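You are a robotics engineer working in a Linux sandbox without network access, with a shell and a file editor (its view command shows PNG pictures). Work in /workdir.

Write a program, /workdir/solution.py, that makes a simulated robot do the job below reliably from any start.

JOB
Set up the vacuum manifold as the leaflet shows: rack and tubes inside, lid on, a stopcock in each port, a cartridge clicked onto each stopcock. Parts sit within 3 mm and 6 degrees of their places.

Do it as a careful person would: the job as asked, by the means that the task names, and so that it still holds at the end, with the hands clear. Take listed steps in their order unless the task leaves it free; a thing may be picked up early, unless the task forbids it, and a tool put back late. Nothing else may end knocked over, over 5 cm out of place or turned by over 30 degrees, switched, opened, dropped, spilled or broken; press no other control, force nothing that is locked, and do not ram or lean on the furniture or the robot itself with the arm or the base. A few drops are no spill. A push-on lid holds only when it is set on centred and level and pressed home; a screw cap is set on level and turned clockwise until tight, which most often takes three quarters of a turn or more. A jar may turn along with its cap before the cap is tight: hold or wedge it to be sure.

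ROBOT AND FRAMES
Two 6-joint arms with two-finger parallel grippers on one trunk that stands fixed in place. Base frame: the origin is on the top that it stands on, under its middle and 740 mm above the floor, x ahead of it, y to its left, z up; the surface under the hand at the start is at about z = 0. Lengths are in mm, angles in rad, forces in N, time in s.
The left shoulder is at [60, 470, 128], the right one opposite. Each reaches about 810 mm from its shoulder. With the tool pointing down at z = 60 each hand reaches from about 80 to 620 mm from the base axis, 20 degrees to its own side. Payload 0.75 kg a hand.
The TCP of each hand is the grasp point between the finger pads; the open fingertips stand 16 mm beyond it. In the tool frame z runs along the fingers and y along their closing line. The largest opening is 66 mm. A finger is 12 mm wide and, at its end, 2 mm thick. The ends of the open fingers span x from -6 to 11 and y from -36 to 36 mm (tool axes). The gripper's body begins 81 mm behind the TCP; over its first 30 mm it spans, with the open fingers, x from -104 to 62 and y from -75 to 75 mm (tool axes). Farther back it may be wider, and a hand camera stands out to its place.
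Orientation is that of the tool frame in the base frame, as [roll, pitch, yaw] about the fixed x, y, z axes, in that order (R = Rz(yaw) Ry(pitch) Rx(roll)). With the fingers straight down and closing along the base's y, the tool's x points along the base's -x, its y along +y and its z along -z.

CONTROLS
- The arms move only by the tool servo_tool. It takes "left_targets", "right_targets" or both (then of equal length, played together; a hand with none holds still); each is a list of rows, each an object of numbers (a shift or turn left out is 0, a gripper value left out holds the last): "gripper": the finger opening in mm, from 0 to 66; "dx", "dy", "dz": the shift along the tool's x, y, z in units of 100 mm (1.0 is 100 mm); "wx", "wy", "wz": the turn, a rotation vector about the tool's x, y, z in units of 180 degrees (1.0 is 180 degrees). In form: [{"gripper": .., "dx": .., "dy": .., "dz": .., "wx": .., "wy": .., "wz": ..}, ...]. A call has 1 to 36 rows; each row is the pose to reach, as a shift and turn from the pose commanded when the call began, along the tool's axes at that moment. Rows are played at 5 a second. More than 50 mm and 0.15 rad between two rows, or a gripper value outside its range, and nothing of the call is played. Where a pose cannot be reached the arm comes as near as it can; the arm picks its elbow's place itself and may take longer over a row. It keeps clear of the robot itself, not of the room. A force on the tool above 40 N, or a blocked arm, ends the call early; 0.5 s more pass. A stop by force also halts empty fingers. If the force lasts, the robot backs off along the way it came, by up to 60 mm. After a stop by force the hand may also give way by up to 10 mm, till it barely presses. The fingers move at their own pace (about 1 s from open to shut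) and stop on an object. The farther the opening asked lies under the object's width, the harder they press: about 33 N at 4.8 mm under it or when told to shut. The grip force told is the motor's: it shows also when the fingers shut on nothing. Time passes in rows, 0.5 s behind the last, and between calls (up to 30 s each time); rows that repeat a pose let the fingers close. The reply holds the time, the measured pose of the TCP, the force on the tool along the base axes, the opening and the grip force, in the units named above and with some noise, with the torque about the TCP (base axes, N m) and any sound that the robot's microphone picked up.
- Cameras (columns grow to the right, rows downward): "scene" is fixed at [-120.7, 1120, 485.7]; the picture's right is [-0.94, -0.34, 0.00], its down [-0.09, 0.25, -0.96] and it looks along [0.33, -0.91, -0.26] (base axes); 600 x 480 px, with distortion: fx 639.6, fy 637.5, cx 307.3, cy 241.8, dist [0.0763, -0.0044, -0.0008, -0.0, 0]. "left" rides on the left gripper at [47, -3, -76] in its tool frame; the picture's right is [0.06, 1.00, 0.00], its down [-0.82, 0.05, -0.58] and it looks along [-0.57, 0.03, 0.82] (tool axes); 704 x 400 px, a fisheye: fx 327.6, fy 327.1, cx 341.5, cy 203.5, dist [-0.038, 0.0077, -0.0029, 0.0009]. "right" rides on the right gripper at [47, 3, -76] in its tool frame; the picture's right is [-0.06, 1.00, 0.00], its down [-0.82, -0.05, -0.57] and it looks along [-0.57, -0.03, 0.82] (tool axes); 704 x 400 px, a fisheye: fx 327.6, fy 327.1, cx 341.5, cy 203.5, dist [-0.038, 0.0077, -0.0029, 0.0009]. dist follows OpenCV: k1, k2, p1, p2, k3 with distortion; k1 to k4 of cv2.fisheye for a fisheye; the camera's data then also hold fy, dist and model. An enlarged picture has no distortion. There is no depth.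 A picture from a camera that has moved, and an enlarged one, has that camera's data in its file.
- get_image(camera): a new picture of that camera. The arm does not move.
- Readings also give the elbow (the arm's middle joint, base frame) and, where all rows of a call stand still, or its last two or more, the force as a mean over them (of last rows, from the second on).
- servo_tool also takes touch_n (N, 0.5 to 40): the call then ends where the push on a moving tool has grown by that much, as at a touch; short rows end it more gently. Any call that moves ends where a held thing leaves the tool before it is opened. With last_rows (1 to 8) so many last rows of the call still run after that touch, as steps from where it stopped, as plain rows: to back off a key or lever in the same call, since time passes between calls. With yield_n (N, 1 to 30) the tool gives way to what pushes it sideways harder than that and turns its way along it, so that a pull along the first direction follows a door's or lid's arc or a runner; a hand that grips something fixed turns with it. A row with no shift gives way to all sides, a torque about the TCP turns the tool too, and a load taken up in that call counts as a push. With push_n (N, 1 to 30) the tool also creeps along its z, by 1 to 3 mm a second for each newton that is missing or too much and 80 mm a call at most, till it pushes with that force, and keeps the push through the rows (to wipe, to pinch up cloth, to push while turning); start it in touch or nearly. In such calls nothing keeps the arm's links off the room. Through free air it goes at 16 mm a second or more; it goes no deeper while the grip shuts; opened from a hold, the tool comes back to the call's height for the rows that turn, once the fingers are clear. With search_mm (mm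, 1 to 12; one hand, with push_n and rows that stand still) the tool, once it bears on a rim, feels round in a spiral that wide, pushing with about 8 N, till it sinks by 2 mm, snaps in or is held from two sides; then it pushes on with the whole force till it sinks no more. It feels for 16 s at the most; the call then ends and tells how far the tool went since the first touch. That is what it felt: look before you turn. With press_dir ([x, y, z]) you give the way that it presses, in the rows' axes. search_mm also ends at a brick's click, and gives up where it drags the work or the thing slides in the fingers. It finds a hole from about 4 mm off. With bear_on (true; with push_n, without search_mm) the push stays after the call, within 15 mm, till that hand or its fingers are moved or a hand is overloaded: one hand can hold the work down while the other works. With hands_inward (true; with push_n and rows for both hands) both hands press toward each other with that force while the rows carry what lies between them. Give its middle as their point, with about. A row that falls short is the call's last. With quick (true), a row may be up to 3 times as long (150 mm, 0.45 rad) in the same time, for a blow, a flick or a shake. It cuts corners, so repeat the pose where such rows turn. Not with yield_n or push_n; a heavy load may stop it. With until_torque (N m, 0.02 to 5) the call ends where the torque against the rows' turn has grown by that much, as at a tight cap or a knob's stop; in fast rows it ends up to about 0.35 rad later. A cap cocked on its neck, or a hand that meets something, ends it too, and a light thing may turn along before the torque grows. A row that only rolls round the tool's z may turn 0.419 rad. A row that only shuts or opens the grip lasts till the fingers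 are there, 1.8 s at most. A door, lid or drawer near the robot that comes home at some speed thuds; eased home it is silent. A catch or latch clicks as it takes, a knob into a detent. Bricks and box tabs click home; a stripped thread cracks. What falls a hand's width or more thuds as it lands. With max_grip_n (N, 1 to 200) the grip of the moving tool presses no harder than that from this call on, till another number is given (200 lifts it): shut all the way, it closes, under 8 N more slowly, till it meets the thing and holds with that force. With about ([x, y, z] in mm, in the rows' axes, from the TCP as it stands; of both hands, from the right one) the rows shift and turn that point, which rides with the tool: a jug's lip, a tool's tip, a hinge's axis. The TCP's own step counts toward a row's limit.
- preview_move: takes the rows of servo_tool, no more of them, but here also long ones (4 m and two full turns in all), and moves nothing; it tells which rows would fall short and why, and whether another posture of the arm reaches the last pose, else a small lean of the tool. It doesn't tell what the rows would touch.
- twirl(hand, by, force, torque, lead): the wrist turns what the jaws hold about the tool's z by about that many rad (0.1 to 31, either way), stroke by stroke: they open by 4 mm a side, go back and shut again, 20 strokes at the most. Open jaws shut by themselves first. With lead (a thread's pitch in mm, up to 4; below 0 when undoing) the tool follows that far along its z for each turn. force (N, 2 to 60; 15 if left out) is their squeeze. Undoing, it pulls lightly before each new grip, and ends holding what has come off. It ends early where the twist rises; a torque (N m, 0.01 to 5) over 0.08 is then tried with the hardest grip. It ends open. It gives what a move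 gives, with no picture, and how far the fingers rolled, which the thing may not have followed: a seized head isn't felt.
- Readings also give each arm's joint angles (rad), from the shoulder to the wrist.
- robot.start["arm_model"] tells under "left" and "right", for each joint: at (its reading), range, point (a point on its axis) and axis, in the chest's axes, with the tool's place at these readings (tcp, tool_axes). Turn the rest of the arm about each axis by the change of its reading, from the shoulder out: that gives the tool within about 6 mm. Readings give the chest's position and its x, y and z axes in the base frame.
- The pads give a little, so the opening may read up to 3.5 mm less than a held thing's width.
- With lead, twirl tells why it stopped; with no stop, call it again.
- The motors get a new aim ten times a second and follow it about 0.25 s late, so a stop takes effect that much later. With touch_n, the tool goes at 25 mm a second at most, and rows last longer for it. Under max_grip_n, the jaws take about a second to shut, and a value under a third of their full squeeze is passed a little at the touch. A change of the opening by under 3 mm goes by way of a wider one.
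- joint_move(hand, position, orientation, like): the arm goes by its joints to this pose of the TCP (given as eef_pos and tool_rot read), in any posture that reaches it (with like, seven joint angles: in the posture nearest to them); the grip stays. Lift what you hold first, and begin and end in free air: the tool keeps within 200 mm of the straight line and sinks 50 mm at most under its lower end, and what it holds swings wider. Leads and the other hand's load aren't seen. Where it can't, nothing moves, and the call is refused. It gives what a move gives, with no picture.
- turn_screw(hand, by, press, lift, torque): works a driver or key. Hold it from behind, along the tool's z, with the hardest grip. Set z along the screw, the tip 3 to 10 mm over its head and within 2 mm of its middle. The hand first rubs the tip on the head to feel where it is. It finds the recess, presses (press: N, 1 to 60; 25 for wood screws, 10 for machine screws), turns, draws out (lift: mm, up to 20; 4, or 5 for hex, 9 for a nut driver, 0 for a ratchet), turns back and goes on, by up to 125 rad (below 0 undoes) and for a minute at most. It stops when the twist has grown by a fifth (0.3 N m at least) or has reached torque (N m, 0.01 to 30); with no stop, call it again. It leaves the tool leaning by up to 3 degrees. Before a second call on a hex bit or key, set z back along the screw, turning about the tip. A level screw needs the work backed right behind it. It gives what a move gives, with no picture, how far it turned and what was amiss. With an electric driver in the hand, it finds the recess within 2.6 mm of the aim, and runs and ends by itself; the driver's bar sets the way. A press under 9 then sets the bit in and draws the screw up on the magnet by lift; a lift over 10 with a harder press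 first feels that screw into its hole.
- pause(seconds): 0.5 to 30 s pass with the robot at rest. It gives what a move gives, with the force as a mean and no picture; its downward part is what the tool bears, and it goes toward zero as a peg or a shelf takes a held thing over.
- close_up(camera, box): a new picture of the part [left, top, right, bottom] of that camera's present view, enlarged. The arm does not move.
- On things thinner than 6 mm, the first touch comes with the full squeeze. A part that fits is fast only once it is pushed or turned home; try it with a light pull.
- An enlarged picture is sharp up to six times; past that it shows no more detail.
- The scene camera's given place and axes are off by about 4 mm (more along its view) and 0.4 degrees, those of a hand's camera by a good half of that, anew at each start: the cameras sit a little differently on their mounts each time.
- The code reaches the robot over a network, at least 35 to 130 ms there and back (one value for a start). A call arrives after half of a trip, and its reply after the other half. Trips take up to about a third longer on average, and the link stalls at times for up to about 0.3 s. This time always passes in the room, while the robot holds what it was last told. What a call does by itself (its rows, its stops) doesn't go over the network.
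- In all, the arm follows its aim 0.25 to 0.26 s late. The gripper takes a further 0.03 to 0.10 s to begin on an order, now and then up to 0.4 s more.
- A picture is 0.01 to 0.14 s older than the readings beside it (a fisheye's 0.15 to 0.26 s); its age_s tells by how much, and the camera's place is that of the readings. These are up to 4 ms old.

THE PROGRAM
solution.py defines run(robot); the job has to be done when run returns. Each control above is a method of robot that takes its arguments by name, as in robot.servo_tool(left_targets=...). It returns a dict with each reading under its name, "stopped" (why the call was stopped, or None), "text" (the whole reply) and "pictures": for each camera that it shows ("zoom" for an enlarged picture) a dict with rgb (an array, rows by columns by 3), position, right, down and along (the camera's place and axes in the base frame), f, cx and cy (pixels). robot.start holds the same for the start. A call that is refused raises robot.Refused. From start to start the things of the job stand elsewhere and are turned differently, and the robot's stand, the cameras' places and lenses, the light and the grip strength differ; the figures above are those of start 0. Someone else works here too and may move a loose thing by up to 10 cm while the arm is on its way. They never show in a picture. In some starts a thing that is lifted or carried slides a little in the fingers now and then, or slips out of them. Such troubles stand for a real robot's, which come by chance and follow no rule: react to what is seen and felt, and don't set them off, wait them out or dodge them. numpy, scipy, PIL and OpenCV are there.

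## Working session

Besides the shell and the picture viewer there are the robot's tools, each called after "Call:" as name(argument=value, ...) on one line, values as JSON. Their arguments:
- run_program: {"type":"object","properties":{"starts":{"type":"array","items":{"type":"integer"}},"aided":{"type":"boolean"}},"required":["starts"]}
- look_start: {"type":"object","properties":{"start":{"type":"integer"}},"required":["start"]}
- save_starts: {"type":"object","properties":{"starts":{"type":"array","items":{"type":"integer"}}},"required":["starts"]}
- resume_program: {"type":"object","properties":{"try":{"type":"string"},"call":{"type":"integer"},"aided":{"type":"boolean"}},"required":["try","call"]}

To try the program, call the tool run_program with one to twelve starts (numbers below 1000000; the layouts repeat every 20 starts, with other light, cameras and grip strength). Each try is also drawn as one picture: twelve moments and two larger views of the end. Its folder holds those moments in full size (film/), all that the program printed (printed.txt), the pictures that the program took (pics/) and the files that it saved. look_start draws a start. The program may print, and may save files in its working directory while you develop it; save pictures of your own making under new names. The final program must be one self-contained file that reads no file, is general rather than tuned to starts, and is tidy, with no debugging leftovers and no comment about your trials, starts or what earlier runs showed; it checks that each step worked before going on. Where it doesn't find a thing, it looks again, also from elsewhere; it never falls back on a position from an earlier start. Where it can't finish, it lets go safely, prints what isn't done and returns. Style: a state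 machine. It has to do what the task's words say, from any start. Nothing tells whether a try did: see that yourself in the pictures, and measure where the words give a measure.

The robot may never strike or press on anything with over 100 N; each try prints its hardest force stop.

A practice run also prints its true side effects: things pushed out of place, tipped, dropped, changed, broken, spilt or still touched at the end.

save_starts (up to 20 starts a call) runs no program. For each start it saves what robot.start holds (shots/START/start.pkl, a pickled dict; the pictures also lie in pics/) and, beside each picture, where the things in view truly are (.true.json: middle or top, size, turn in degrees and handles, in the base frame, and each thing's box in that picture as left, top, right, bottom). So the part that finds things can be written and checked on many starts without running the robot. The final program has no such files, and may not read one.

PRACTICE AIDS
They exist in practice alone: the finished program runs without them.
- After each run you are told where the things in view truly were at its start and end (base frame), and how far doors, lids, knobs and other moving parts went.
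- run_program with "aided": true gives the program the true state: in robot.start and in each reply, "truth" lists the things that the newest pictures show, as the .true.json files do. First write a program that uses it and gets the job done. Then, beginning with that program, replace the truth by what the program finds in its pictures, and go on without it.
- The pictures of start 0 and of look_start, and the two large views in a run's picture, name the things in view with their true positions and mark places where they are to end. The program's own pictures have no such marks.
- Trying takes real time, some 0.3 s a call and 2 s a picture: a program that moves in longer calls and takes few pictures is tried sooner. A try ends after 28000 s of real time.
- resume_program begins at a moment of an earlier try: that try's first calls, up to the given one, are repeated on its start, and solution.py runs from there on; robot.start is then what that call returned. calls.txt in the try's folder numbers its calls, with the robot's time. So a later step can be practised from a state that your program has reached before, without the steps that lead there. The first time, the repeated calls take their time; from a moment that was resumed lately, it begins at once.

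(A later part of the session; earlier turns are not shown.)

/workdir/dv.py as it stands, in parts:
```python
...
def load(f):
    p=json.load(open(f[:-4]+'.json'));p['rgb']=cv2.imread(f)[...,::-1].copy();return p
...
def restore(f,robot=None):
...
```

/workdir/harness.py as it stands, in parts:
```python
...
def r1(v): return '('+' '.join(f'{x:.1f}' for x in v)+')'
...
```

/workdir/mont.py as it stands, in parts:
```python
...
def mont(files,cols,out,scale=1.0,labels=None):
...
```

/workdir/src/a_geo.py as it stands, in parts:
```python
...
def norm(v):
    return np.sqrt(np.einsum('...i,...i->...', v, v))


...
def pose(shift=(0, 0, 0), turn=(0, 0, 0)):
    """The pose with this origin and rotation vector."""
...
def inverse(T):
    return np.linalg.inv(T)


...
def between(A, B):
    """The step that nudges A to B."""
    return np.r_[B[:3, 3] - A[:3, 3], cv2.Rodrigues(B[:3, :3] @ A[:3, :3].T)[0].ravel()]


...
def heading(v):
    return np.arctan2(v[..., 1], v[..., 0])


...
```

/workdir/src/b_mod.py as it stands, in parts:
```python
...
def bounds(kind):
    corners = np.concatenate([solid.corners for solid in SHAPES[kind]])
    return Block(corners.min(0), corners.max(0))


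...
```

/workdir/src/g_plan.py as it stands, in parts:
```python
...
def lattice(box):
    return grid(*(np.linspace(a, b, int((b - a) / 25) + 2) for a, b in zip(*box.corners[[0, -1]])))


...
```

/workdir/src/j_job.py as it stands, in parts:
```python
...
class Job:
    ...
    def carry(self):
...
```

View /workdir/v/a.png

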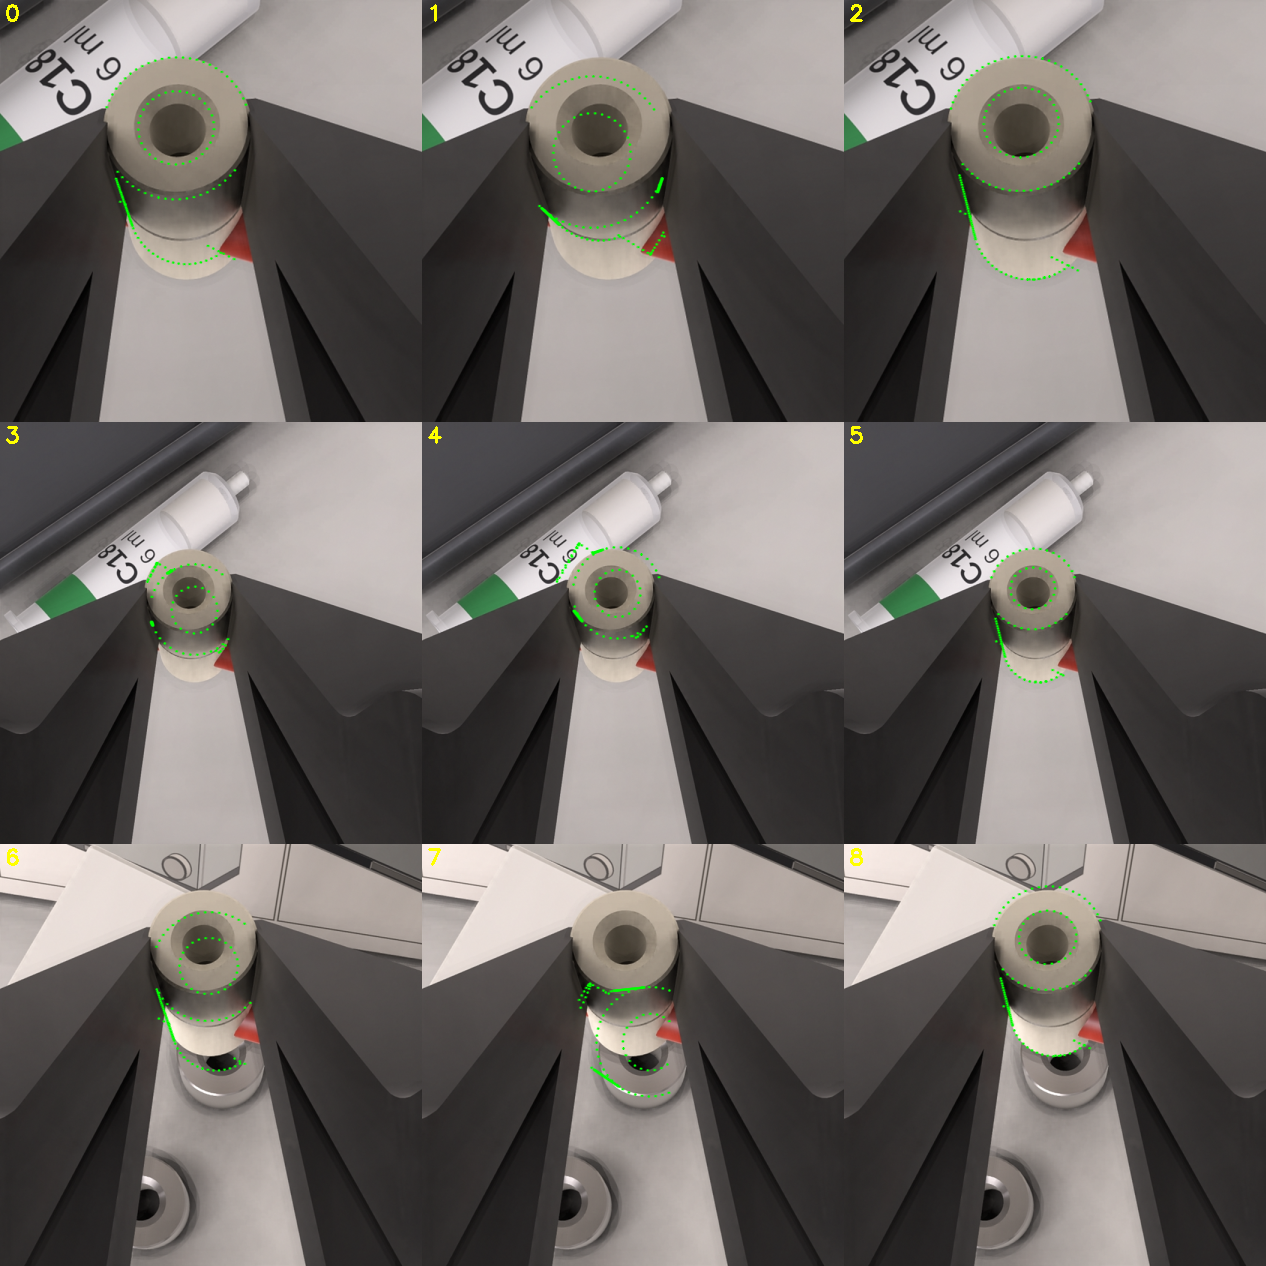

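```bash
cd /workdir; ls -d runs/04[0-9]_* runs/03[0-9]_* | tr '\n' ' '; echo; for s in lift carry align insert press; do echo "$s: $(cat runs/03[5-9]_*/log.txt runs/04*/log.txt 2>/dev/null| grep -E "s $s " | wc -l) unseen: $(cat runs/03[5-9]_*/log.txt runs/04*/log.txt 2>/dev/null| grep -E "s $s " | grep -c '\*-')"; done; grep -E "s (lift|carry|align|insert|press) .*\*-" runs/03[5-9]_*/log.txt runs/04*/log.txt | cut -c6-190
```

```text
runs/030_start80 runs/031_start80 runs/032_start100 runs/032_start101 runs/032_start102 runs/032_start103 runs/032_start104 runs/032_start105 runs/032_start107 runs/032_start108 runs/033_start106 runs/033_start109 runs/033_start110 runs/033_start111 runs/033_start112 runs/033_start113 runs/033_start114 runs/033_start115 runs/034_start116 runs/034_start117 runs/034_start118 runs/034_start119 runs/034_start120 runs/034_start121 runs/034_start122 runs/034_start123 runs/035_start105 runs/035_start106 runs/035_start109 runs/035_start112 runs/035_start117 runs/035_start118 runs/035_start119 runs/035_start120 runs/036_start124 runs/036_start125 runs/036_start126 runs/036_start127 runs/036_start128 runs/036_start129 runs/036_start132 runs/036_start138 runs/037_start130 runs/037_start131 runs/037_start133 runs/037_start134 runs/038_start200 runs/038_start201 runs/038_start202 runs/038_start203 runs/038_start215 runs/038_start216 runs/038_start217 runs/038_start219 runs/039_start202 runs/040_start202 runs/041_start202 runs/041_start204 runs/041_start205 runs/041_start206 runs/041_start207 runs/041_start222 runs/041_start234 runs/041_start237 runs/042_start202 runs/043_start204 runs/044_start204 runs/045_start204 runs/046_start204 runs/047_start204 runs/048_start204 runs/049_start208 runs/049_start209 runs/049_start210 runs/049_start211 runs/049_start212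 runs/049_start213 runs/049_start214 runs/049_start218 
lift: 673 unseen: 36
carry: 680 unseen: 26
align: 584 unseen: 17
insert: 584 unseen: 0
press: 651 unseen: 21
036_start124/log.txt:c65 p27 156s carry (1.9 -1.1 122.3)(-0.5 -0.3 0.1) rack*+8 tank+8 rack*+8 tank+8 rack*-6(c0.5l0.3s2) tank+7
036_start124/log.txt:c71 p30 158s align (0.4 -1.1 114.7)(-0.2 0.1 -0.3) rack*-6(c0.5l0.2s2) tank+7
036_start124/log.txt:c76 p31 175s press (-1.3 3.1 6.8)(0.8 0.2 0.0) rack*-6(c0.5l0.3s2) cartr+7 tank+6
036_start124/log.txt:c81 p32 187s align (-0.2 -2.1 115.0)(-0.2 -0.1 0.0) rack*-6(c0.5l0.3s2)
036_start124/log.txt:c86 p33 204s press (-1.2 2.9 7.2)(0.6 0.1 -0.2) rack*-6(c0.5l0.3s2) cartr+6 tank+6
036_start124/log.txt:c96 p35 233s press (0.3 -0.4 0.4)(-0.1 -0.0 -0.2) rack*-6(c0.5l0.3s0) cartr+7 stopc-7(c0.4l0.7s1)
036_start124/log.txt:c179 p60 390s lift (-0.3 -0.2 0.5)(0.2 -0.4 0.0) gap 14.7 tube*-9(c0.9l0.1s0) tube*+9
036_start124/log.txt:c464 p146 943s lift (0.8 -0.1 0.4)(0.2 0.2 -0.3) gap 11.3 stopc*-9(c0.4l0.6s0) cartr+10 stopc*-9(c0.4l0.6s0) cartr+10
036_start124/log.txt:c507 p161 1043s lift (-0.6 0.3 2.2)(-6.9 -1.1 1.3) gap 11.0 stopc*-6(c0.1l0.3s1) stopc*+7
036_start125/log.txt:c139 p49 321s lift (0.8 0.1 0.1)(0.1 -0.4 -0.1) gap 14.3 tube*-8(c0.8l0.1s0) tube*+8
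036_start125/log.txt:c211 p71 461s lift (-0.2 0.5 1.0)(-0.3 -0.6 -0.0) gap 14.7 tube*-8(c0.8l0.1s1) tube*+8
036_start126/log.txt:c186 p61 406s lift (0.8 0.3 0.4)(-0.3 0.1 -0.1) gap 14.5 tube*-8(c0.8l0.1s3) tank+7 rack+10 tube*-8(c0.8l0.1s0) tank+7 rack+10
036_start126/log.txt:c189 p63 414s carry (0.2 -2.1 65.5)(-0.4 -0.2 0.1) tube*-8(c0.8l0.1s1) tank+8 tube+9 tT-5(c0.5l0.2s1) rack+10
036_start126/log.txt:c191 p64 417s align (1.7 -0.9 60.1)(-0.2 0.1 0.1) tube*-8(c0.8l0.1s0) tT-4(c0.4l0.2s3) tube+10 rack+6
036_start126/log.txt:c314 p99 682s lift (-0.1 0.6 0.1)(-0.5 -0.5 -0.0) gap 14.5 tube*-8(c0.8l0.1s0) tube*+8
036_start127/log.txt:c112 p42 247s lift (-1.1 0.4 -0.6)(-0.2 -0.7 -0.1) gap 14.8 tube*-8(c0.8l0.1s0) tube*+8 tube+10
036_start127/log.txt:c159 p57 338s lift (-1.1 0.6 -0.6)(-0.4 -0.8 0.2) gap 14.5 tube*-8(c0.8l0.1s0) tube*+9
036_start127/log.txt:c183 p65 385s lift (-0.2 0.2 -0.7)(-0.1 -0.6 -0.1) gap 14.7 tube*-8(c0.8l0.1s0) tube*+9
036_start127/log.txt:c207 p73 430s lift (-0.1 0.8 -0.5)(-0.5 -0.6 0.1) gap 14.7 tube*-8(c0.8l0.1s0) tube*+8
036_start127/log.txt:c294 p102 596s carry (-1.6 -2.5 31.2)(-0.5 -0.4 -0.2) stopc*+8 lid-5(c0.5l0.4s7) lid+7 stopc*-6(c0.7l0.2s1) lid+8
036_start127/log.txt:c371 p126 753s carry (0.3 -1.5 30.7)(-0.1 -0.2 -0.1) stopc*-6(c0.3l0.2s0) lid+8
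036_start127/log.txt:c374 p127 756s align (-0.2 -0.9 20.0)(-0.0 -0.1 -0.1) stopc*-6(c0.3l0.5s1) lid+7
036_start127/log.txt:c378 p128 767s press (0.5 0.1 -1.4)(0.4 -0.1 -0.2) stopc*-5(c0.3l0.4s0) lid+9
036_start128/log.txt:c599 p188 1265s lift (0.6 0.1 1.4)(-0.1 0.2 -0.1) gap 14.1 cartr*-6(c1.0l0.1s3) cartr*-6(c1.0l0.1s0)
036_start129/log.txt:c146 p49 323s lift (-0.2 -0.6 -1.1)(0.5 -0.5 -0.1) gap 14.5 tube*-9(c0.9l0.1s0) tube*+9
036_start129/log.txt:c170 p57 368s lift (-2.4 -2.0 -0.8)(1.6 -0.8 -0.0) gap 14.7 tube*-8(c0.8l0.1s1) tube*+9
036_start129/log.txt:c194 p65 412s lift (-0.9 0.9 -0.7)(-0.6 -0.6 -0.4) gap 14.5 tube*-8(c0.8l0.1s0) tube*+9
036_start132/log.txt:c75 p28 190s press (-1.6 -0.6 0.8)(0.2 0.2 -0.1) rack*-5(c0.5l0.2s0) tank+9
036_start132/log.txt:c79 p29 197s press (-1.1 1.0 0.9)(0.4 0.3 -0.2) rack*-5(c0.5l0.2s0) tank+8
036_start132/log.txt:c83 p30 204s press (-0.6 0.1 1.0)(0.6 0.3 -0.0) rack*-5(c0.5l0.4s0) tank+9
036_start132/log.txt:c174 p59 380s lift (0.2 -0.4 -0.1)(0.3 -0.6 -0.2) gap 14.5 tube*-8(c0.8l0.1s0) tube*+8
036_start132/log.txt:c198 p67 429s lift (-1.2 -0.2 -0.1)(0.2 -0.6 0.1) gap 14.6 tube*-8(c0.8l0.1s0) tube*+8
036_start138/log.txt:c135 p49 309s lift (-1.3 -0.3 0.4)(0.3 -0.9 -0.1) gap 14.4 tube*-8(c0.8l0.1s0) tube*+8
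036_start138/log.txt:c159 p57 358s lift (-0.5 0.7 -0.4)(-0.5 -0.8 0.1) gap 14.3 tube*-8(c0.8l0.1s0) tube*+8
036_start138/log.txt:c277 p95 579s lift (-0.4 0.0 0.2)(-0.1 0.1 -0.0) gap 31.7 lid*-3(c0.3l0.2s0) rack-4(c0.4l0.6s0) tank-3(c0.3l0.3s0) cartr+9 lid*-3(c0.3l0.1s6) rack-4(c0.4l0.6s0) tan
036_start138/log.txt:c280 p97 592s carry (-0.4 -1.0 26.7)(-0.0 -0.2 0.3) lid*-3(c0.3l0.2s4) rack+9 tank+9 leafl+7 lid*-3(c0.3l0.1s1) tank+7 lid*-3(c0.3l0.0s2)
036_start138/log.txt:c286 p100 595s align (-1.2 -0.4 18.5)(0.0 0.2 0.2) lid*-4(c0.4l0.1s3)
037_start133/log.txt:c122 p42 254s lift (0.5 -0.0 0.3)(0.0 -0.6 -0.2) gap 14.7 tube*-8(c0.8l0.1s0) tube*+8
037_start133/log.txt:c192 p64 389s lift (-0.1 -0.6 -0.0)(0.3 -0.5 -0.1) gap 14.6 tube*-8(c0.8l0.1s0) tube*+8
037_start134/log.txt:c90 p32 221s carry (1.4 3.5 70.2)(-0.1 0.1 -0.3) tube*-6(c0.6l0.3s0) tank+6 rack+9
037_start134/log.txt:c92 p33 224s align (0.8 -0.1 59.1)(-0.1 -0.2 -0.0) tube*-5(c0.5l0.5s1) tank-6(c0.4l0.4s2) rack+9
039_start202/log.txt:c110 p40 248s carry (-2.7 0.4 72.7)(0.3 0.2 -0.0) tube*-7(c0.7l0.1s0) tank-6(c0.4l0.5s2) rack+10
041_start204/log.txt:c77 p30 188s press (0.7 1.2 1.2)(0.1 -0.1 -0.2) rack*-6(c0.5l0.3s0) cartr+6 tank+7
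041_start204/log.txt:c81 p31 195s press (0.7 -0.7 1.4)(-0.0 -0.1 -0.2) rack*-5(c0.5l0.2s0) cartr+6
041_start204/log.txt:c97 p36 226s carry (-4.0 -3.2 72.6)(0.0 0.1 0.1) tube*-6(c0.6l0.4s0) tank-5(c0.6l0.3s1) rack+6
041_start204/log.txt:c99 p37 229s align (-1.1 -1.6 65.8)(0.1 0.1 0.1) tube*-6(c0.6l0.3s0) tank-3(c0.3l0.2s2) rack+8
041_start205/log.txt:c92 p35 234s press (13.5 2.2 37.8)(1.4 -4.3 -0.1) rack*-1(c0.0l0.0s3) stopc+6 stopc+9
041_start205/log.txt:c96 p36 243s lift (1.0 -0.0 0.9)(0.0 0.0 -0.1) gap 13.3 rack*-1(c0.0l0.0s0) rack*-2(c0.1l0.1s7)
041_start205/log.txt:c99 p38 255s carry (-2.3 1.6 129.7)(0.0 -0.3 0.2) rack*-2(c0.1l0.0s0) tank+8 rack*-2(c0.1l0.0s0) tank-7(c0.1l0.5s0) rack*-4(c0.4l0.1s4)
041_start205/log.txt:c106 p41 258s align (-1.5 0.3 117.9)(0.0 -0.2 0.1) rack*-4(c0.5l0.1s5) tank+8
041_start205/log.txt:c111 p42 276s press (11.9 5.0 36.4)(1.7 -4.2 0.2) rack*-3(c0.3l0.1s13) stopc+9 stopc+10 tank+7
041_start205/log.txt:c115 p43 284s lift (1.0 -0.0 0.8)(0.0 0.0 -0.1) gap 13.3 rack*-2(c0.1l0.0s4) tank+6 rack*-3(c0.4l0.1s10) tank+7
041_start205/log.txt:c118 p45 295s carry (0.2 0.7 125.0)(0.1 -0.1 0.2) rack*-4(c0.5l0.1s6) tank+8 rack*-4(c0.5l0.1s2) tank+9 rack*-5(c0.6l0.1s5) tank+7
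041_start205/log.txt:c125 p48 297s align (-0.4 0.1 115.1)(-0.0 0.1 0.1) rack*-5(c0.5l0.1s9)
041_start205/log.txt:c130 p49 314s press (10.4 3.9 35.9)(1.6 -3.8 0.0) rack*-2(c0.1l0.1s0) stopc+9 stopc+10
041_start205/log.txt:c134 p50 322s lift (1.0 0.0 0.8)(0.0 0.0 -0.1) gap 13.2 rack*-4(c0.5l0.1s14) rack*-1(c0.0l0.0s0)
041_start205/log.txt:c137 p52 332s carry (-11.9 0.1 131.3)(-0.7 9.0 -0.0) rack*-8(c0.9l0.1s8) tank+8 rack*-5(c0.6l0.0s2) tank+7 rack*+8 tank+9
041_start207/log.txt:c628 p196 1312s carry (3.7 0.9 26.9)(0.0 0.3 0.9) cartr*-5(c0.5l0.2s0) stopc+6 cartr+8
041_start222/log.txt:c84 p33 199s press (-0.1 2.4 0.7)(0.3 -0.1 0.1) rack*-6(c0.4l0.3s0) lid+9 tank+7
041_start222/log.txt:c88 p34 206s press (0.1 -0.5 0.8)(0.1 -0.1 0.0) rack*-6(c0.4l0.3s0) lid+9 tank+8
041_start222/log.txt:c588 p191 1244s lift (0.2 -0.3 1.1)(0.1 0.6 0.1) gap 14.2 cartr*-6(c0.9l0.1s0) cartr*+6
041_start222/log.txt:c615 p200 1312s carry (0.7 1.8 24.8)(0.3 -0.1 0.3) cartr*-7(c0.4l0.4s0) cartr+8 cartr+9 lid+8 cartr+8 stopc+7 stopc+7 stopc-5(c0.6l0.3s0) stopc+7 lid+9 stopc+7 cart
041_start237/log.txt:c143 p47 358s lift (0.3 0.8 0.9)(-0.6 -0.3 0.0) gap 14.8 tube*-8(c0.8l0.1s0) tube*+8
041_start237/log.txt:c405 p129 922s press (-1.3 -0.0 -2.1)(-0.2 0.6 0.4) stopc*-6(c0.0l0.5s1) lid+8
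043_start204/log.txt:c86 p8 211s press (-0.1 2.3 0.5)(0.2 0.1 -0.2) rack*-6(c0.5l0.3s0) cartr+6 tank+7
044_start204/log.txt:c143 p0 323s carry (-11.3 -107.2 93.7)(-17.6 -2.3 -2.6) tube*-7(c0.7l0.1s3) tank-1(c0.1l0.1s0) rack-1(c0.1l0.1s3) tube-1(c0.1l0.2s0) rack-1(c0.0l0.0s6) tube-0(c0.0l
044_start204/log.txt:c175 p14 396s lift (0.3 -0.5 -0.2)(0.3 0.1 0.0) gap 14.6 tube*-7(c0.7l0.1s1) tube*-7(c0.7l0.1s1)
045_start204/log.txt:c345 p0 709s carry (-1.4 36.0 78.2)(-2.0 8.9 4.3) stopc*-5(c0.2l0.2s1) lid-1(c0.1l0.0s0) stopc-0(c0.0l0.0s0)
045_start204/log.txt:c366 p9 764s carry (2.4 0.1 33.4)(0.1 -0.3 0.3) stopc*-6(c0.5l0.1s1) lid+8
045_start204/log.txt:c369 p10 766s align (0.8 1.8 18.8)(0.4 -0.1 0.1) stopc*-5(c0.4l0.1s1) lid+7
045_start204/log.txt:c373 p11 777s press (-0.6 0.5 -0.3)(0.2 -0.1 0.2) stopc*-5(c0.5l0.2s2) lid+7
046_start204/log.txt:c143 p0 323s carry (16.2 -67.3 105.1)(-3.0 -17.5 -3.2) tube*-7(c0.7l0.0s4) rack-1(c0.1l0.1s4) tank-1(c0.1l0.1s0) rack-1(c0.0l0.0s4) tube-0(c0.0l0.0s0)
046_start204/log.txt:c151 p3 348s carry (-3.6 -1.7 64.4)(-0.5 -0.3 0.3) tube*-6(c0.6l0.1s3) rack+8 tank+7
046_start204/log.txt:c154 p4 351s align (-2.3 -2.6 60.2)(-0.2 0.0 0.2) tube*-6(c0.6l0.1s5) rack+8 tank+7
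046_start204/log.txt:c160 p5 363s align (-1.8 -0.9 60.3)(-0.2 0.2 0.0) tube*-7(c0.7l0.1s2) rack+9 tank-5(c0.5l0.4s0)
046_start204/log.txt:c178 p6 402s align (-5.7 -2.8 59.6)(0.0 0.1 0.2) tube*-6(c0.6l0.1s3) rack+8 tank-2(c0.3l0.2s0)
049_start208/log.txt:c293 p97 639s lift (0.3 -0.4 1.2)(0.1 -0.2 0.7) gap 10.7 stopc*-6(c0.1l0.1s5) stopc*-4(c0.1l0.2s6) cartr+8
049_start208/log.txt:c298 p100 652s align (-5.9 -9.9 1.6)(-3.7 1.0 0.2) stopc*-6(c0.0l0.0s2) lid+8
049_start208/log.txt:c302 p101 663s press (0.6 -3.9 -0.1)(-0.0 0.2 -0.0) stopc*-5(c0.0l0.1s5) lid+9
049_start209/log.txt:c376 p123 790s lift (2.0 0.0 0.8)(0.1 0.4 -0.1) gap 11.3 stopc*-8(c0.2l0.3s2) stopc*-7(c0.2l0.2s0)
049_start209/log.txt:c379 p125 795s carry (-1.8 3.2 18.7)(0.1 -0.1 0.4) stopc*-6(c0.3l0.3s0)
049_start210/log.txt:c183 p60 393s carry (-2.1 1.7 69.3)(-0.2 0.0 0.4) tube*-8(c0.8l0.1s0) rack+9 tank+6
049_start210/log.txt:c366 p116 748s carry (-7.6 -13.4 59.6)(4.6 7.4 -28.0) stopc*-4(c0.0l0.1s1) stopc*+10 lid-4(c0.4l0.2s2)
049_start210/log.txt:c482 p154 980s carry (-0.7 -6.1 25.3)(-0.1 0.0 0.6) cartr*-6(c0.5l0.3s0) stopc+7 lid+7
049_start211/log.txt:c312 p104 642s carry (0.7 0.8 29.1)(-0.0 0.1 0.3) stopc*-6(c0.2l0.1s1) lid+9
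049_start211/log.txt:c314 p105 645s align (-0.8 1.2 20.2)(0.3 0.2 0.1) stopc*-5(c0.2l0.4s0)
049_start211/log.txt:c601 p190 1244s carry (-1.0 0.1 30.1)(0.2 -0.3 -0.1) cartr*-5(c0.8l0.1s2) stopc+8 cartr+8
049_start211/log.txt:c603 p191 1247s align (-0.1 -0.2 16.5)(-0.1 0.1 -0.1) cartr*-5(c0.7l0.2s2) cartr+8 stopc+9 cartr+9
049_start211/log.txt:c609 p192 1260s press (0.8 -0.9 3.1)(0.1 -0.9 -1.6) cartr*-5(c0.7l0.1s2) cartr+8 stopc+9 cartr+7
049_start212/log.txt:c77 p31 190s press (-1.6 3.1 1.2)(0.4 0.1 -0.1) rack*-5(c0.5l0.3s0) tank+7
049_start212/log.txt:c97 p37 230s carry (0.2 -2.9 73.2)(0.1 -0.1 -0.2) tube*-6(c0.6l0.3s0) tank+6 rack+9
049_start212/log.txt:c99 p38 233s align (-0.4 -1.0 60.0)(-0.2 -0.1 0.3) tube*-6(c0.6l0.3s0) tank+6 rack+9
049_start212/log.txt:c150 p53 337s press (-1.0 0.4 4.0)(0.4 0.2 -0.1) tube*-5(c0.5l0.2s0) rack+8 tank+6
049_start214/log.txt:c135 p48 299s lift (-1.1 0.7 0.4)(-0.4 -0.6 0.0) gap 14.4 tube*-8(c0.8l0.1s0) tube*+8
049_start214/log.txt:c182 p63 387s lift (-0.9 0.8 -0.1)(-0.5 -0.5 -0.1) gap 14.5 tube*-8(c0.8l0.1s0) tube*+8
049_start218/log.txt:c310 p105 644s lift (-6.7 -0.7 0.5)(0.5 -16.0 0.2) gap 31.3 lid*-5(c0.5l0.3s2) rack-4(c0.4l0.5s0) cartr+10 lid*+9 rack+8 tank+8 cartr+9
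049_start218/log.txt:c327 p111 675s lift (0.8 0.0 0.8)(-0.1 0.1 0.2) gap 31.7 lid*-5(c0.5l0.2s3) rack-4(c0.4l0.5s0) tank-3(c0.3l0.5s0) cartr+10 lid*-5(c0.5l0.3s3) rack-5(c0.5l0.6s0) tan
049_start218/log.txt:c330 p113 689s carry (7.0 3.8 28.8)(3.1 1.9 -1.5) lid*-3(c0.3l0.2s4) rack+6 tank+7 tube+8 lid*+9 rack+9 tank+8 lid*+9
049_start218/log.txt:c370 p123 749s lift (-8.8 -0.8 -1.6)(0.8 -20.6 0.0) gap 31.8 lid*-4(c0.4l0.2s8) pT-2(c0.2l0.1s0) lid*-6(c0.6l0.2s5) pT-2(c0.2l0.1s0)
049_start218/log.txt:c376 p125 756s lift (-10.4 -0.6 -4.2)(-0.2 -6.4 2.6) gap 31.7 lid*-5(c0.5l0.1s7) pT-2(c0.2l0.1s0) lid*+8 pT-1(c0.1l0.1s0)
```

```bash
cd /workdir; cat slides.py | head -30; cat > q3.py <<'E'
from harness import *
import re
for run in sorted(glob.glob('runs/03[67]_*')+glob.glob('runs/041_*')+glob.glob('runs/049_*')):
    L=[l for l in open(run+'/log.txt') if re.match(r'c\d+ p\d+ ',l)]
    prev=None
    for l,l2 in zip(L,L[1:]):
        c,p,t,name=l.split()[:4]
        if name not in('lift','carry','align','press'): continue
        try:
            j0=restore(f'{run}/st/c{int(c[1:]):04d}.pkl')[0];j1=restore(f'{run}/st/c{int(l2.split()[0][1:]):04d}.pkl')[0]
        except Exception as e: continue
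        if not(j0.move and j1.move and j0.move.arm.held and j1.move.arm.held): continue
        A,B=j0.move.part.local,j1.move.part.local
        pad=pose((3,0,10));d=between(pad,B@inverse(A)@pad)
        if norm(d[:3])>2.2 or norm(d[3:])>5*DEG: print(run[5:],c,name,j0.move.part.kind,r1(d[:3]),r1(d[3:]/DEG),'axis',r1(A[:3,2]),'roll %.1f'%(d[3:]@A[:3,2]/DEG),l.split('gap')[-1][-40:].strip())
E
OMP_NUM_THREADS=1 timeout 500 python q3.py
```

```text
from harness import *
import re
for d in sorted(glob.glob(f'runs/{sys.argv[1]}*')):
    L=[l.split() for l in open(d+'/log.txt') if re.match(r'c\d+ p\d+',l)];o=[];g=None;last=None
    for l in L:
        if l[3] in('carry','align','insert','lay'):
            job,name,n=restore(f'{d}/st/{"c%04d"%int(l[0][1:])}.pkl');m=job.move
            if not m or not m.arm.held: continue
            ref=inverse(m.grip) if l[3]=='carry' else last
            c=pose(m.part.box.corners.mean(0));s=between(ref@c,m.part.local@c);last=m.part.local
            if norm(s[:3])>3.5 or norm(s[3:])>6*DEG: o.append(f'{l[0]} {l[3][:2]} {m.part.kind[:4]} {norm(s[:3]):.0f}mm {norm(s[3:])/DEG:.0f}d')
    print(d[5:],o)
036_start124 c91 align rack (1.6 -0.0 6.4) (0.1 0.6 -0.1) axis (-0.3 -0.0 -1.0) roll 0.1 0 107.9)(-0.7 -0.1 -0.1) rack*+7 tank+7
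036_start124 c444 carry stopcock (-0.0 0.2 0.1) (1.7 -2.0 -20.7) axis (-0.0 -0.0 -1.0) roll 20.7 )(-2.5 -1.0 20.6) stopc*+8 lid+8 tank+6
036_start124 c467 carry stopcock (-0.2 0.4 1.1) (8.0 3.3 -5.4) axis (-0.9 0.0 0.5) roll -9.6 (2.8 -0.2 19.4)(9.6 -4.4 0.6) stopc*+8
036_start124 c507 lift stopcock (-2.2 -0.7 1.5) (-6.4 -1.4 1.7) axis (1.0 -0.0 -0.3) roll -6.6 11.0 stopc*-6(c0.1l0.3s1) stopc*+7
036_start124 c524 lift stopcock (-1.9 0.2 1.7) (3.4 -2.2 -0.5) axis (1.0 0.0 -0.3) roll 3.4 10.8 stopc*+8
036_start125 c68 carry rack (0.3 0.1 7.0) (0.1 0.2 0.2) axis (0.0 0.0 -1.0) roll -0.2 rack*+9 tank+8 rack*+10 tank+7 rack*+9
036_start125 c118 carry tube (-0.8 -0.1 2.3) (0.1 0.6 0.0) axis (-0.2 0.0 -1.0) roll -0.0 0.0) tube*+7 tank-5(c0.5l0.5s6) rack+10
036_start125 c396 align stopcock (0.7 0.1 -0.6) (-0.7 0.9 21.8) axis (-0.0 -0.0 -1.0) roll -21.8 .6 21.6)(1.0 -0.4 -21.8) stopc*+8 lid+9
036_start127 c300 align stopcock (0.4 0.2 3.6) (-0.2 2.2 -1.7) axis (-0.2 -0.0 -1.0) roll 1.7 0.7 16.1)(2.0 -0.4 1.5) stopc*+8 lid+8
036_start127 c340 lift stopcock (-4.7 0.1 1.8) (1.8 6.4 20.2) axis (0.0 0.0 -1.0) roll -20.2 11.0 stopc*+8
036_start127 c369 lift stopcock (-2.0 0.3 1.6) (-1.0 1.8 -1.5) axis (-0.0 0.0 -1.0) roll 1.6 11.3 stopc*+7
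036_start128 c534 carry cartridge (-1.3 -0.3 -2.2) (-0.0 3.8 -0.3) axis (1.0 0.0 -0.2) roll 0.0 .3)(3.6 1.2 0.1) cartr*+8 stopc+8 lid+8
036_start129 c444 lift stopcock (-0.4 0.8 1.1) (4.3 -1.8 -4.4) axis (0.7 -0.0 -0.7) roll 6.2 10.7 stopc*+7
036_start132 c310 align stopcock (1.5 -0.7 -0.6) (10.2 1.6 -10.8) axis (0.7 -0.0 -0.7) roll 14.9 .9 19.6)(-1.6 0.2 15.1) stopc*+8 lid+10
037_start130 c270 carry lid (-0.3 -0.1 6.4) (-0.4 -1.2 0.1) axis (-0.3 0.0 -1.0) roll 0.0 *+8 tank+6 tube+9 tube+9 rack+10 lid*+9
037_start130 c497 lift cartridge (-2.8 -0.1 -0.6) (-0.0 -0.4 -0.1) axis (1.0 0.0 -0.2) roll -0.0 14.3 cartr*+8
037_start130 c499 carry cartridge (-2.2 -0.1 0.7) (0.0 0.3 -0.0) axis (1.0 0.0 -0.2) roll 0.0 (0.4 -0.5 0.5) cartr*+8 cartr+7 stopc+7
037_start133 c51 carry rack (0.8 0.1 4.5) (-0.5 -1.8 0.2) axis (-0.3 -0.0 -1.0) roll -0.1 +8 tank+7 rack*+8 tank+7 rack*+9 tank+9
037_start133 c249 carry lid (1.1 -0.2 3.8) (-0.3 -0.1 0.1) axis (-0.3 -0.0 -1.0) roll 0.0 nk+7 lid*+8 rack+8 tube+6 tank+9 lid*+8
037_start134 c285 lift stopcock (0.7 -1.7 1.7) (-18.8 1.3 -13.2) axis (-0.9 0.0 -0.5) roll 22.9 11.2 stopc*+9 stopc+10
037_start134 c295 align stopcock (-2.4 -2.0 0.3) (-16.2 9.1 -5.5) axis (-0.9 0.1 -0.5) roll 17.3 5.3 20.9)(8.7 1.7 17.3) stopc*+9 pT+10
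037_start134 c314 align stopcock (-1.8 -0.5 -0.5) (-4.2 5.6 -0.9) axis (-0.9 0.0 -0.3) roll 4.4 .1)(5.4 1.1 4.4) stopc*+9 cartr+9 pT+10
037_start134 c427 lift stopcock (0.8 -0.0 -0.3) (4.8 -3.9 20.5) axis (-0.3 -0.0 -1.0) roll -21.0 11.4 stopc*+8
041_start204 c273 carry lid (-1.2 0.0 3.9) (0.1 -1.1 0.1) axis (0.0 -0.0 -1.0) roll -0.1 8 lid*+9 tank+8 lid*+8 tT-4(c0.4l0.3s2)
041_start205 c137 carry rack (-0.2 0.8 -6.6) (0.5 9.0 -0.1) axis (-0.0 0.0 -1.0) roll 0.1 ck*-5(c0.6l0.0s2) tank+7 rack*+8 tank+9
041_start205 c149 press rack (3.6 -0.8 -1.8) (-0.4 -0.1 0.1) axis (-0.2 0.0 -1.0) roll -0.0 (0.5 -0.5 -0.1) rack*+9 stopc+9 stopc+8
041_start207 c537 carry cartridge (-2.0 -0.1 1.3) (-0.3 0.2 -0.7) axis (0.9 0.0 -0.4) roll 0.0 .4 -0.0) cartr*+9 cartr+9 stopc+8 lid+7
041_start234 c361 carry stopcock (-1.1 -0.0 1.9) (-0.3 0.7 -1.0) axis (-0.0 -0.0 -1.0) roll 1.0 .2)(0.5 0.6 1.0) stopc*+8 lid+9 stopc+7
041_start234 c438 carry stopcock (-1.3 -0.1 2.6) (-0.3 1.6 -0.3) axis (-0.0 -0.0 -1.0) roll 0.3 .2)(1.0 -1.3 0.6) stopc*+7 lid+8 tank+6
041_start237 c397 lift stopcock (-2.2 0.4 2.8) (3.5 -1.9 -3.2) axis (0.9 -0.0 -0.5) roll 4.6 11.3 stopc*+7
049_start208 c296 carry stopcock (-6.9 1.7 -2.9) (8.9 18.5 3.1) axis (0.7 0.0 -0.7) roll 4.3 .7 28.7)(17.0 -11.5 4.3) stopc*+6 lid+7
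049_start208 c323 lift stopcock (1.1 0.0 2.4) (-0.3 -2.9 -1.1) axis (0.7 0.0 -0.7) roll 0.6 11.6 stopc*+9
049_start208 c459 lift stopcock (0.9 -0.9 0.6) (-11.6 5.9 -5.1) axis (-0.9 0.0 -0.5) roll 12.6 11.1 stopc*+9
049_start210 c135 lift tube (1.8 -0.1 -1.4) (-0.9 -2.5 0.2) axis (-0.3 0.0 -1.0) roll -0.0 14.5 tube*+8
049_start210 c364 lift stopcock (1.1 0.1 2.2) (-0.3 1.8 0.3) axis (0.0 -0.0 -1.0) roll -0.3 11.3 stopc*+8
049_start210 c366 carry stopcock (-0.1 -0.4 0.4) (0.4 -0.1 18.4) axis (-0.0 -0.0 -1.0) roll -18.4 c0.0l0.1s1) stopc*+10 lid-4(c0.4l0.2s2)
049_start211 c267 carry stopcock (-0.5 -0.1 0.2) (5.3 1.3 -5.2) axis (0.7 0.0 -0.7) roll 7.4 1.4 26.4)(-1.0 0.3 7.1) stopc*+8 lid+9
049_start211 c540 lift cartridge (-2.1 0.2 1.8) (0.0 -0.1 -0.8) axis (1.0 0.0 -0.0) roll 0.0 13.8 cartr*+8
049_start212 c266 carry lid (0.6 -0.1 5.2) (-0.1 -0.2 -0.1) axis (-0.3 -0.0 -1.0) roll 0.1 d*+8 tank+6 lid*+9 rack+8 tank+7 lid*+8
049_start218 c277 lift lid (-0.2 -0.5 1.0) (0.5 -16.3 0.3) axis (-0.0 -0.0 -1.0) roll -0.3 31.5 lid*+8 rack+7 tank+9 cartr+9
049_start218 c279 carry lid (0.3 -0.0 0.8) (-0.4 -11.2 -0.3) axis (0.3 0.0 -1.0) roll 0.1 .0)(11.3 0.4 0.3) lid*+9 cartr+9 tank+7
049_start218 c294 lift lid (-1.1 -0.5 0.1) (0.5 -16.3 0.1) axis (-0.0 -0.0 -1.0) roll -0.1 31.4 lid*+9 rack+7 tank+9 cartr+9
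049_start218 c296 carry lid (0.3 0.0 0.6) (-0.3 -10.3 -0.4) axis (0.3 0.0 -1.0) roll 0.2 0.1 -0.0) lid*+9 cartr+8 tank+7 rack+7
049_start218 c310 lift lid (-0.2 -0.5 0.6) (0.6 -16.3 -0.1) axis (-0.0 -0.0 -1.0) roll 0.1 ) cartr+10 lid*+9 rack+8 tank+8 cartr+9
049_start218 c313 carry lid (0.1 0.0 1.0) (-0.3 -11.3 -0.2) axis (0.3 0.0 -1.0) roll 0.1 0.1 -0.1) lid*+9 cartr+9 tank+7 rack+7
049_start218 c330 carry lid (-0.1 -0.5 0.9) (0.6 -19.6 0.1) axis (-0.0 -0.0 -1.0) roll -0.1 nk+7 tube+8 lid*+9 rack+9 tank+8 lid*+9
049_start218 c376 lift lid (-8.2 -0.2 -4.0) (-1.5 14.3 2.5) axis (0.4 0.0 -0.9) roll -2.7 T-2(c0.2l0.1s0) lid*+8 pT-1(c0.1l0.1s0)
049_start218 c382 lift lid (-1.1 0.2 0.0) (-0.1 6.4 -0.1) axis (0.1 -0.0 -1.0) roll 0.0 31.6 lid*+8 tank-2(c0.2l0.3s0)
049_start218 c387 lift lid (-0.5 -0.2 0.3) (-0.3 5.8 -0.2) axis (-0.0 -0.0 -1.0) roll 0.2 31.6 lid*+9 tank-2(c0.2l0.2s0)
049_start218 c397 lift lid (-0.5 -0.1 0.7) (-0.2 7.9 -1.4) axis (-0.1 0.0 -1.0) roll 1.4 31.6 lid*+8
049_start218 c402 lift lid (-0.5 0.0 -0.3) (0.7 -8.1 0.7) axis (-0.3 0.0 -1.0) roll -0.9 31.6 lid*+8
```

```bash
cd /workdir; ls runs/050*/ runs/050*/pics | head -40; cat > q3.py <<'E'
from harness import *
job,name,n=restore('runs/049_start218/st/c0277.pkl')
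lid=job.world.the('lid');print(name,lid.pose,heading(lid.pose[:3,0])/DEG);c=lid.corners;print(c,norm(c[:,:2]-(60,-470)));print(job.move.arm.q, job.move.arm.side)
for s in range(20):
    tr=json.load(open(glob.glob(f'shots/{s}/pics/*scene.true.json')[0]))
    tr=tr if isinstance(tr,list) else tr.get('things',tr)
    for x in tr:
        if any(k in x['name'] for k in('lid','rack')) and 'centre' in x:
            k='lid' if 'lid' in x['name'] else 'rack'
            T=pose((*x['centre'][:2],0),x.get('yaw',0)*DEG*Z);p=carry(T,lattice(bounds(k)))
            print(s,x['name'],x['centre'],x.get('yaw'),[round(norm(p[:,:2]-b).min()) for b in((60,-470),(60,470),(0,0))])
E
python q3.py
```

```text
runs/050_start218/:
calls.txt
film
film.png
log.txt
pics
printed.txt
solution.py
st

runs/050_start218/pics:
323_zoom.json
323_zoom.png
326_zoom.json
326_zoom.png
328_zoom.json
328_zoom.png
329_zoom.json
329_zoom.png
lift [[   0.      1.      0.    145.39]
 [  -1.      0.     -0.   -280.71]
 [  -0.     -0.      1.      3.64]
 [   0.      0.      0.      1.  ]] -89.96519637738392
[[  99.53 -168.93    3.81]
 [  99.6  -168.96   43.81]
 [ 191.13 -168.88    3.65]
 [ 191.2  -168.91   43.65]
 [  99.66 -392.53    3.63]
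 [  99.73 -392.56   43.63]
 [ 191.26 -392.48    3.47]
 [ 191.33 -392.51   43.47]] [303.65 303.63 328.43 328.43  87.03  87.03 152.45 152.49]
[ 1.15 -0.26  2.53  0.    0.87 -0.42] right
0 collection rack [174.0, 279.0, 52.0] -93.0 [656, 125, 227]
0 manifold lid [195.0, -280.0, 24.0] -90.0 [119, 644, 225]
1 collection rack [155.0, 2.0, 48.0] -78.0 [378, 379, 119]
1 manifold lid [245.0, -280.0, 24.0] -90.0 [160, 653, 261]
2 collection rack [250.0, 270.0, 52.0] -90.0 [660, 187, 276]
2 manifold lid [245.0, -280.0, 24.0] -90.0 [160, 653, 261]
3 collection rack [234.0, 278.0, 52.0] -97.0 [666, 178, 264]
3 manifold lid [245.0, -280.0, 24.0] -90.0 [160, 653, 261]
4 collection rack [181.0, 258.0, 52.0] -96.0 [638, 148, 213]
4 manifold lid [245.0, -280.0, 24.0] -90.0 [160, 653, 261]
5 collection rack [184.0, 273.0, 52.0] -93.0 [652, 136, 228]
5 manifold lid [195.0, -280.0, 24.0] -90.0 [119, 644, 225]
6 collection rack [302.0, 215.0, 52.0] -89.0 [622, 260, 294]
6 manifold lid [328.0, -335.0, 24.0] 93.0 [229, 729, 357]
7 collection rack [252.0, 269.0, 52.0] -90.0 [659, 189, 277]
7 manifold lid [245.0, -280.0, 24.0] -90.0 [160, 653, 261]
8 collection rack [277.0, 233.0, 52.0] -96.0 [632, 237, 272]
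8 manifold lid [295.0, -330.0, 24.0] -90.0 [191, 714, 331]
9 collection rack [198.0, 261.0, 52.0] -89.0 [640, 151, 232]
9 manifold lid [195.0, -280.0, 24.0] -90.0 [119, 644, 225]
10 collection rack [191.0, 291.0, 52.0] -99.0 [673, 137, 245]
10 manifold lid [245.0, -280.0, 24.0] -90.0 [160, 653, 261]
11 collection rack [184.0, 254.0, 52.0] -108.0 [632, 166, 209]
11 manifold lid [245.0, -280.0, 24.0] -90.0 [160, 653, 261]
12 collection rack [181.0, 186.0, 52.0] -85.0 [563, 204, 178]
12 manifold lid [245.0, -330.0, 24.0] -90.0 [142, 702, 295]
13 collection rack [250.0, 270.0, 52.0] -90.0 [660, 187, 276]
13 manifold lid [245.0, -280.0, 24.0] -90.0 [160, 653, 261]
14 collection rack [180.0, 247.0, 52.0] -85.0 [623, 150, 213]
14 manifold lid [245.0, -280.0, 24.0] -90.0 [160, 653, 261]
15 collection rack [243.0, 207.0, 52.0] 97.0 [597, 218, 246]
15 manifold lid [278.0, -313.0, 24.0] -90.0 [178, 693, 307]
16 collection rack [268.0, 285.0, 52.0] -63.0 [689, 174, 337]
16 manifold lid [241.0, -273.0, 24.0] -90.0 [160, 646, 253]
17 collection rack [200.0, 270.0, 52.0] -90.0 [650, 147, 239]
17 manifold lid [195.0, -280.0, 24.0] -90.0 [119, 644, 225]
18 collection rack [178.0, 280.0, 52.0] -78.0 [655, 119, 242]
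18 manifold lid [145.0, -280.0, 24.0] -90.0 [87, 639, 195]
19 collection rack [175.0, 275.0, 52.0] -93.0 [652, 129, 224]
19 manifold lid [245.0, -280.0, 24.0] -90.0 [160, 653, 261]
```

```bash
cd /workdir; cat > q3.py <<'E'
from harness import *
fs=sorted(glob.glob('runs/050_start218/pics/*.png'))
for f in fs: print(f,cv2.imread(f).shape, load(f)['position'])
mont(fs[-2:],2,'v/a.png',1.4)
E
python q3.py; cat runs/050_start218/solution.py | tail -30
```

```text
runs/050_start218/pics/323_zoom.png (704, 704, 3) [139.7, -325.1, 160.4]
runs/050_start218/pics/326_zoom.png (704, 704, 3) [119.4, -0.6, 309.3]
runs/050_start218/pics/328_zoom.png (704, 704, 3) [23.3, -57.2, 221.2]
runs/050_start218/pics/329_zoom.png (479, 600, 3) [-261.9, 666.1, 681.3]
import sys,os; sys.path.insert(0,'/workdir'); os.environ['SRC']='/workdir/snap/049'
from harness import *
def run(robot):
    def hook(job,spy,log):
        h=job.hands;a=job.arms[0];pts=grid((90,130),(-420,-380),(20,50))
        for eye in ((420,-250,150),(150,-20,260),(330,-300,260),(-20,-150,200)):
            best=None
            for k in range(4000):
                T=pointing(RANDOM.uniform(-np.pi,np.pi),RANDOM.uniform(-80,80)*DEG);T[:3,3]=0;T[:3,3]=np.array(eye)+RANDOM.normal(0,25,3)-place(T,a.mount[:3,3])
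                q=joints('left',T)
                if not within(q): continue
                c=(T@a.mount)[:3,2]@unit(pts.mean(0)-eye)
                if c>.88 and clearance(a,q[None],66)[0,0]>15 and min(norm(T[:3,3]-job.arms[1].pose[:3,3]),999)>190 and (best is None or c>best[0]): best=c,q
            if best:
                try: h.go(a,[best[1]],False);a.close_up(pts,25);log(str(eye))
                except Trouble as e: log(str(e))
        job.robot.close_up(camera='scene',box=[380,190,560,330])
        return lambda:None
    drive(robot,'/workdir/runs/049_start218/st/c0279.pkl',hook=hook)
```

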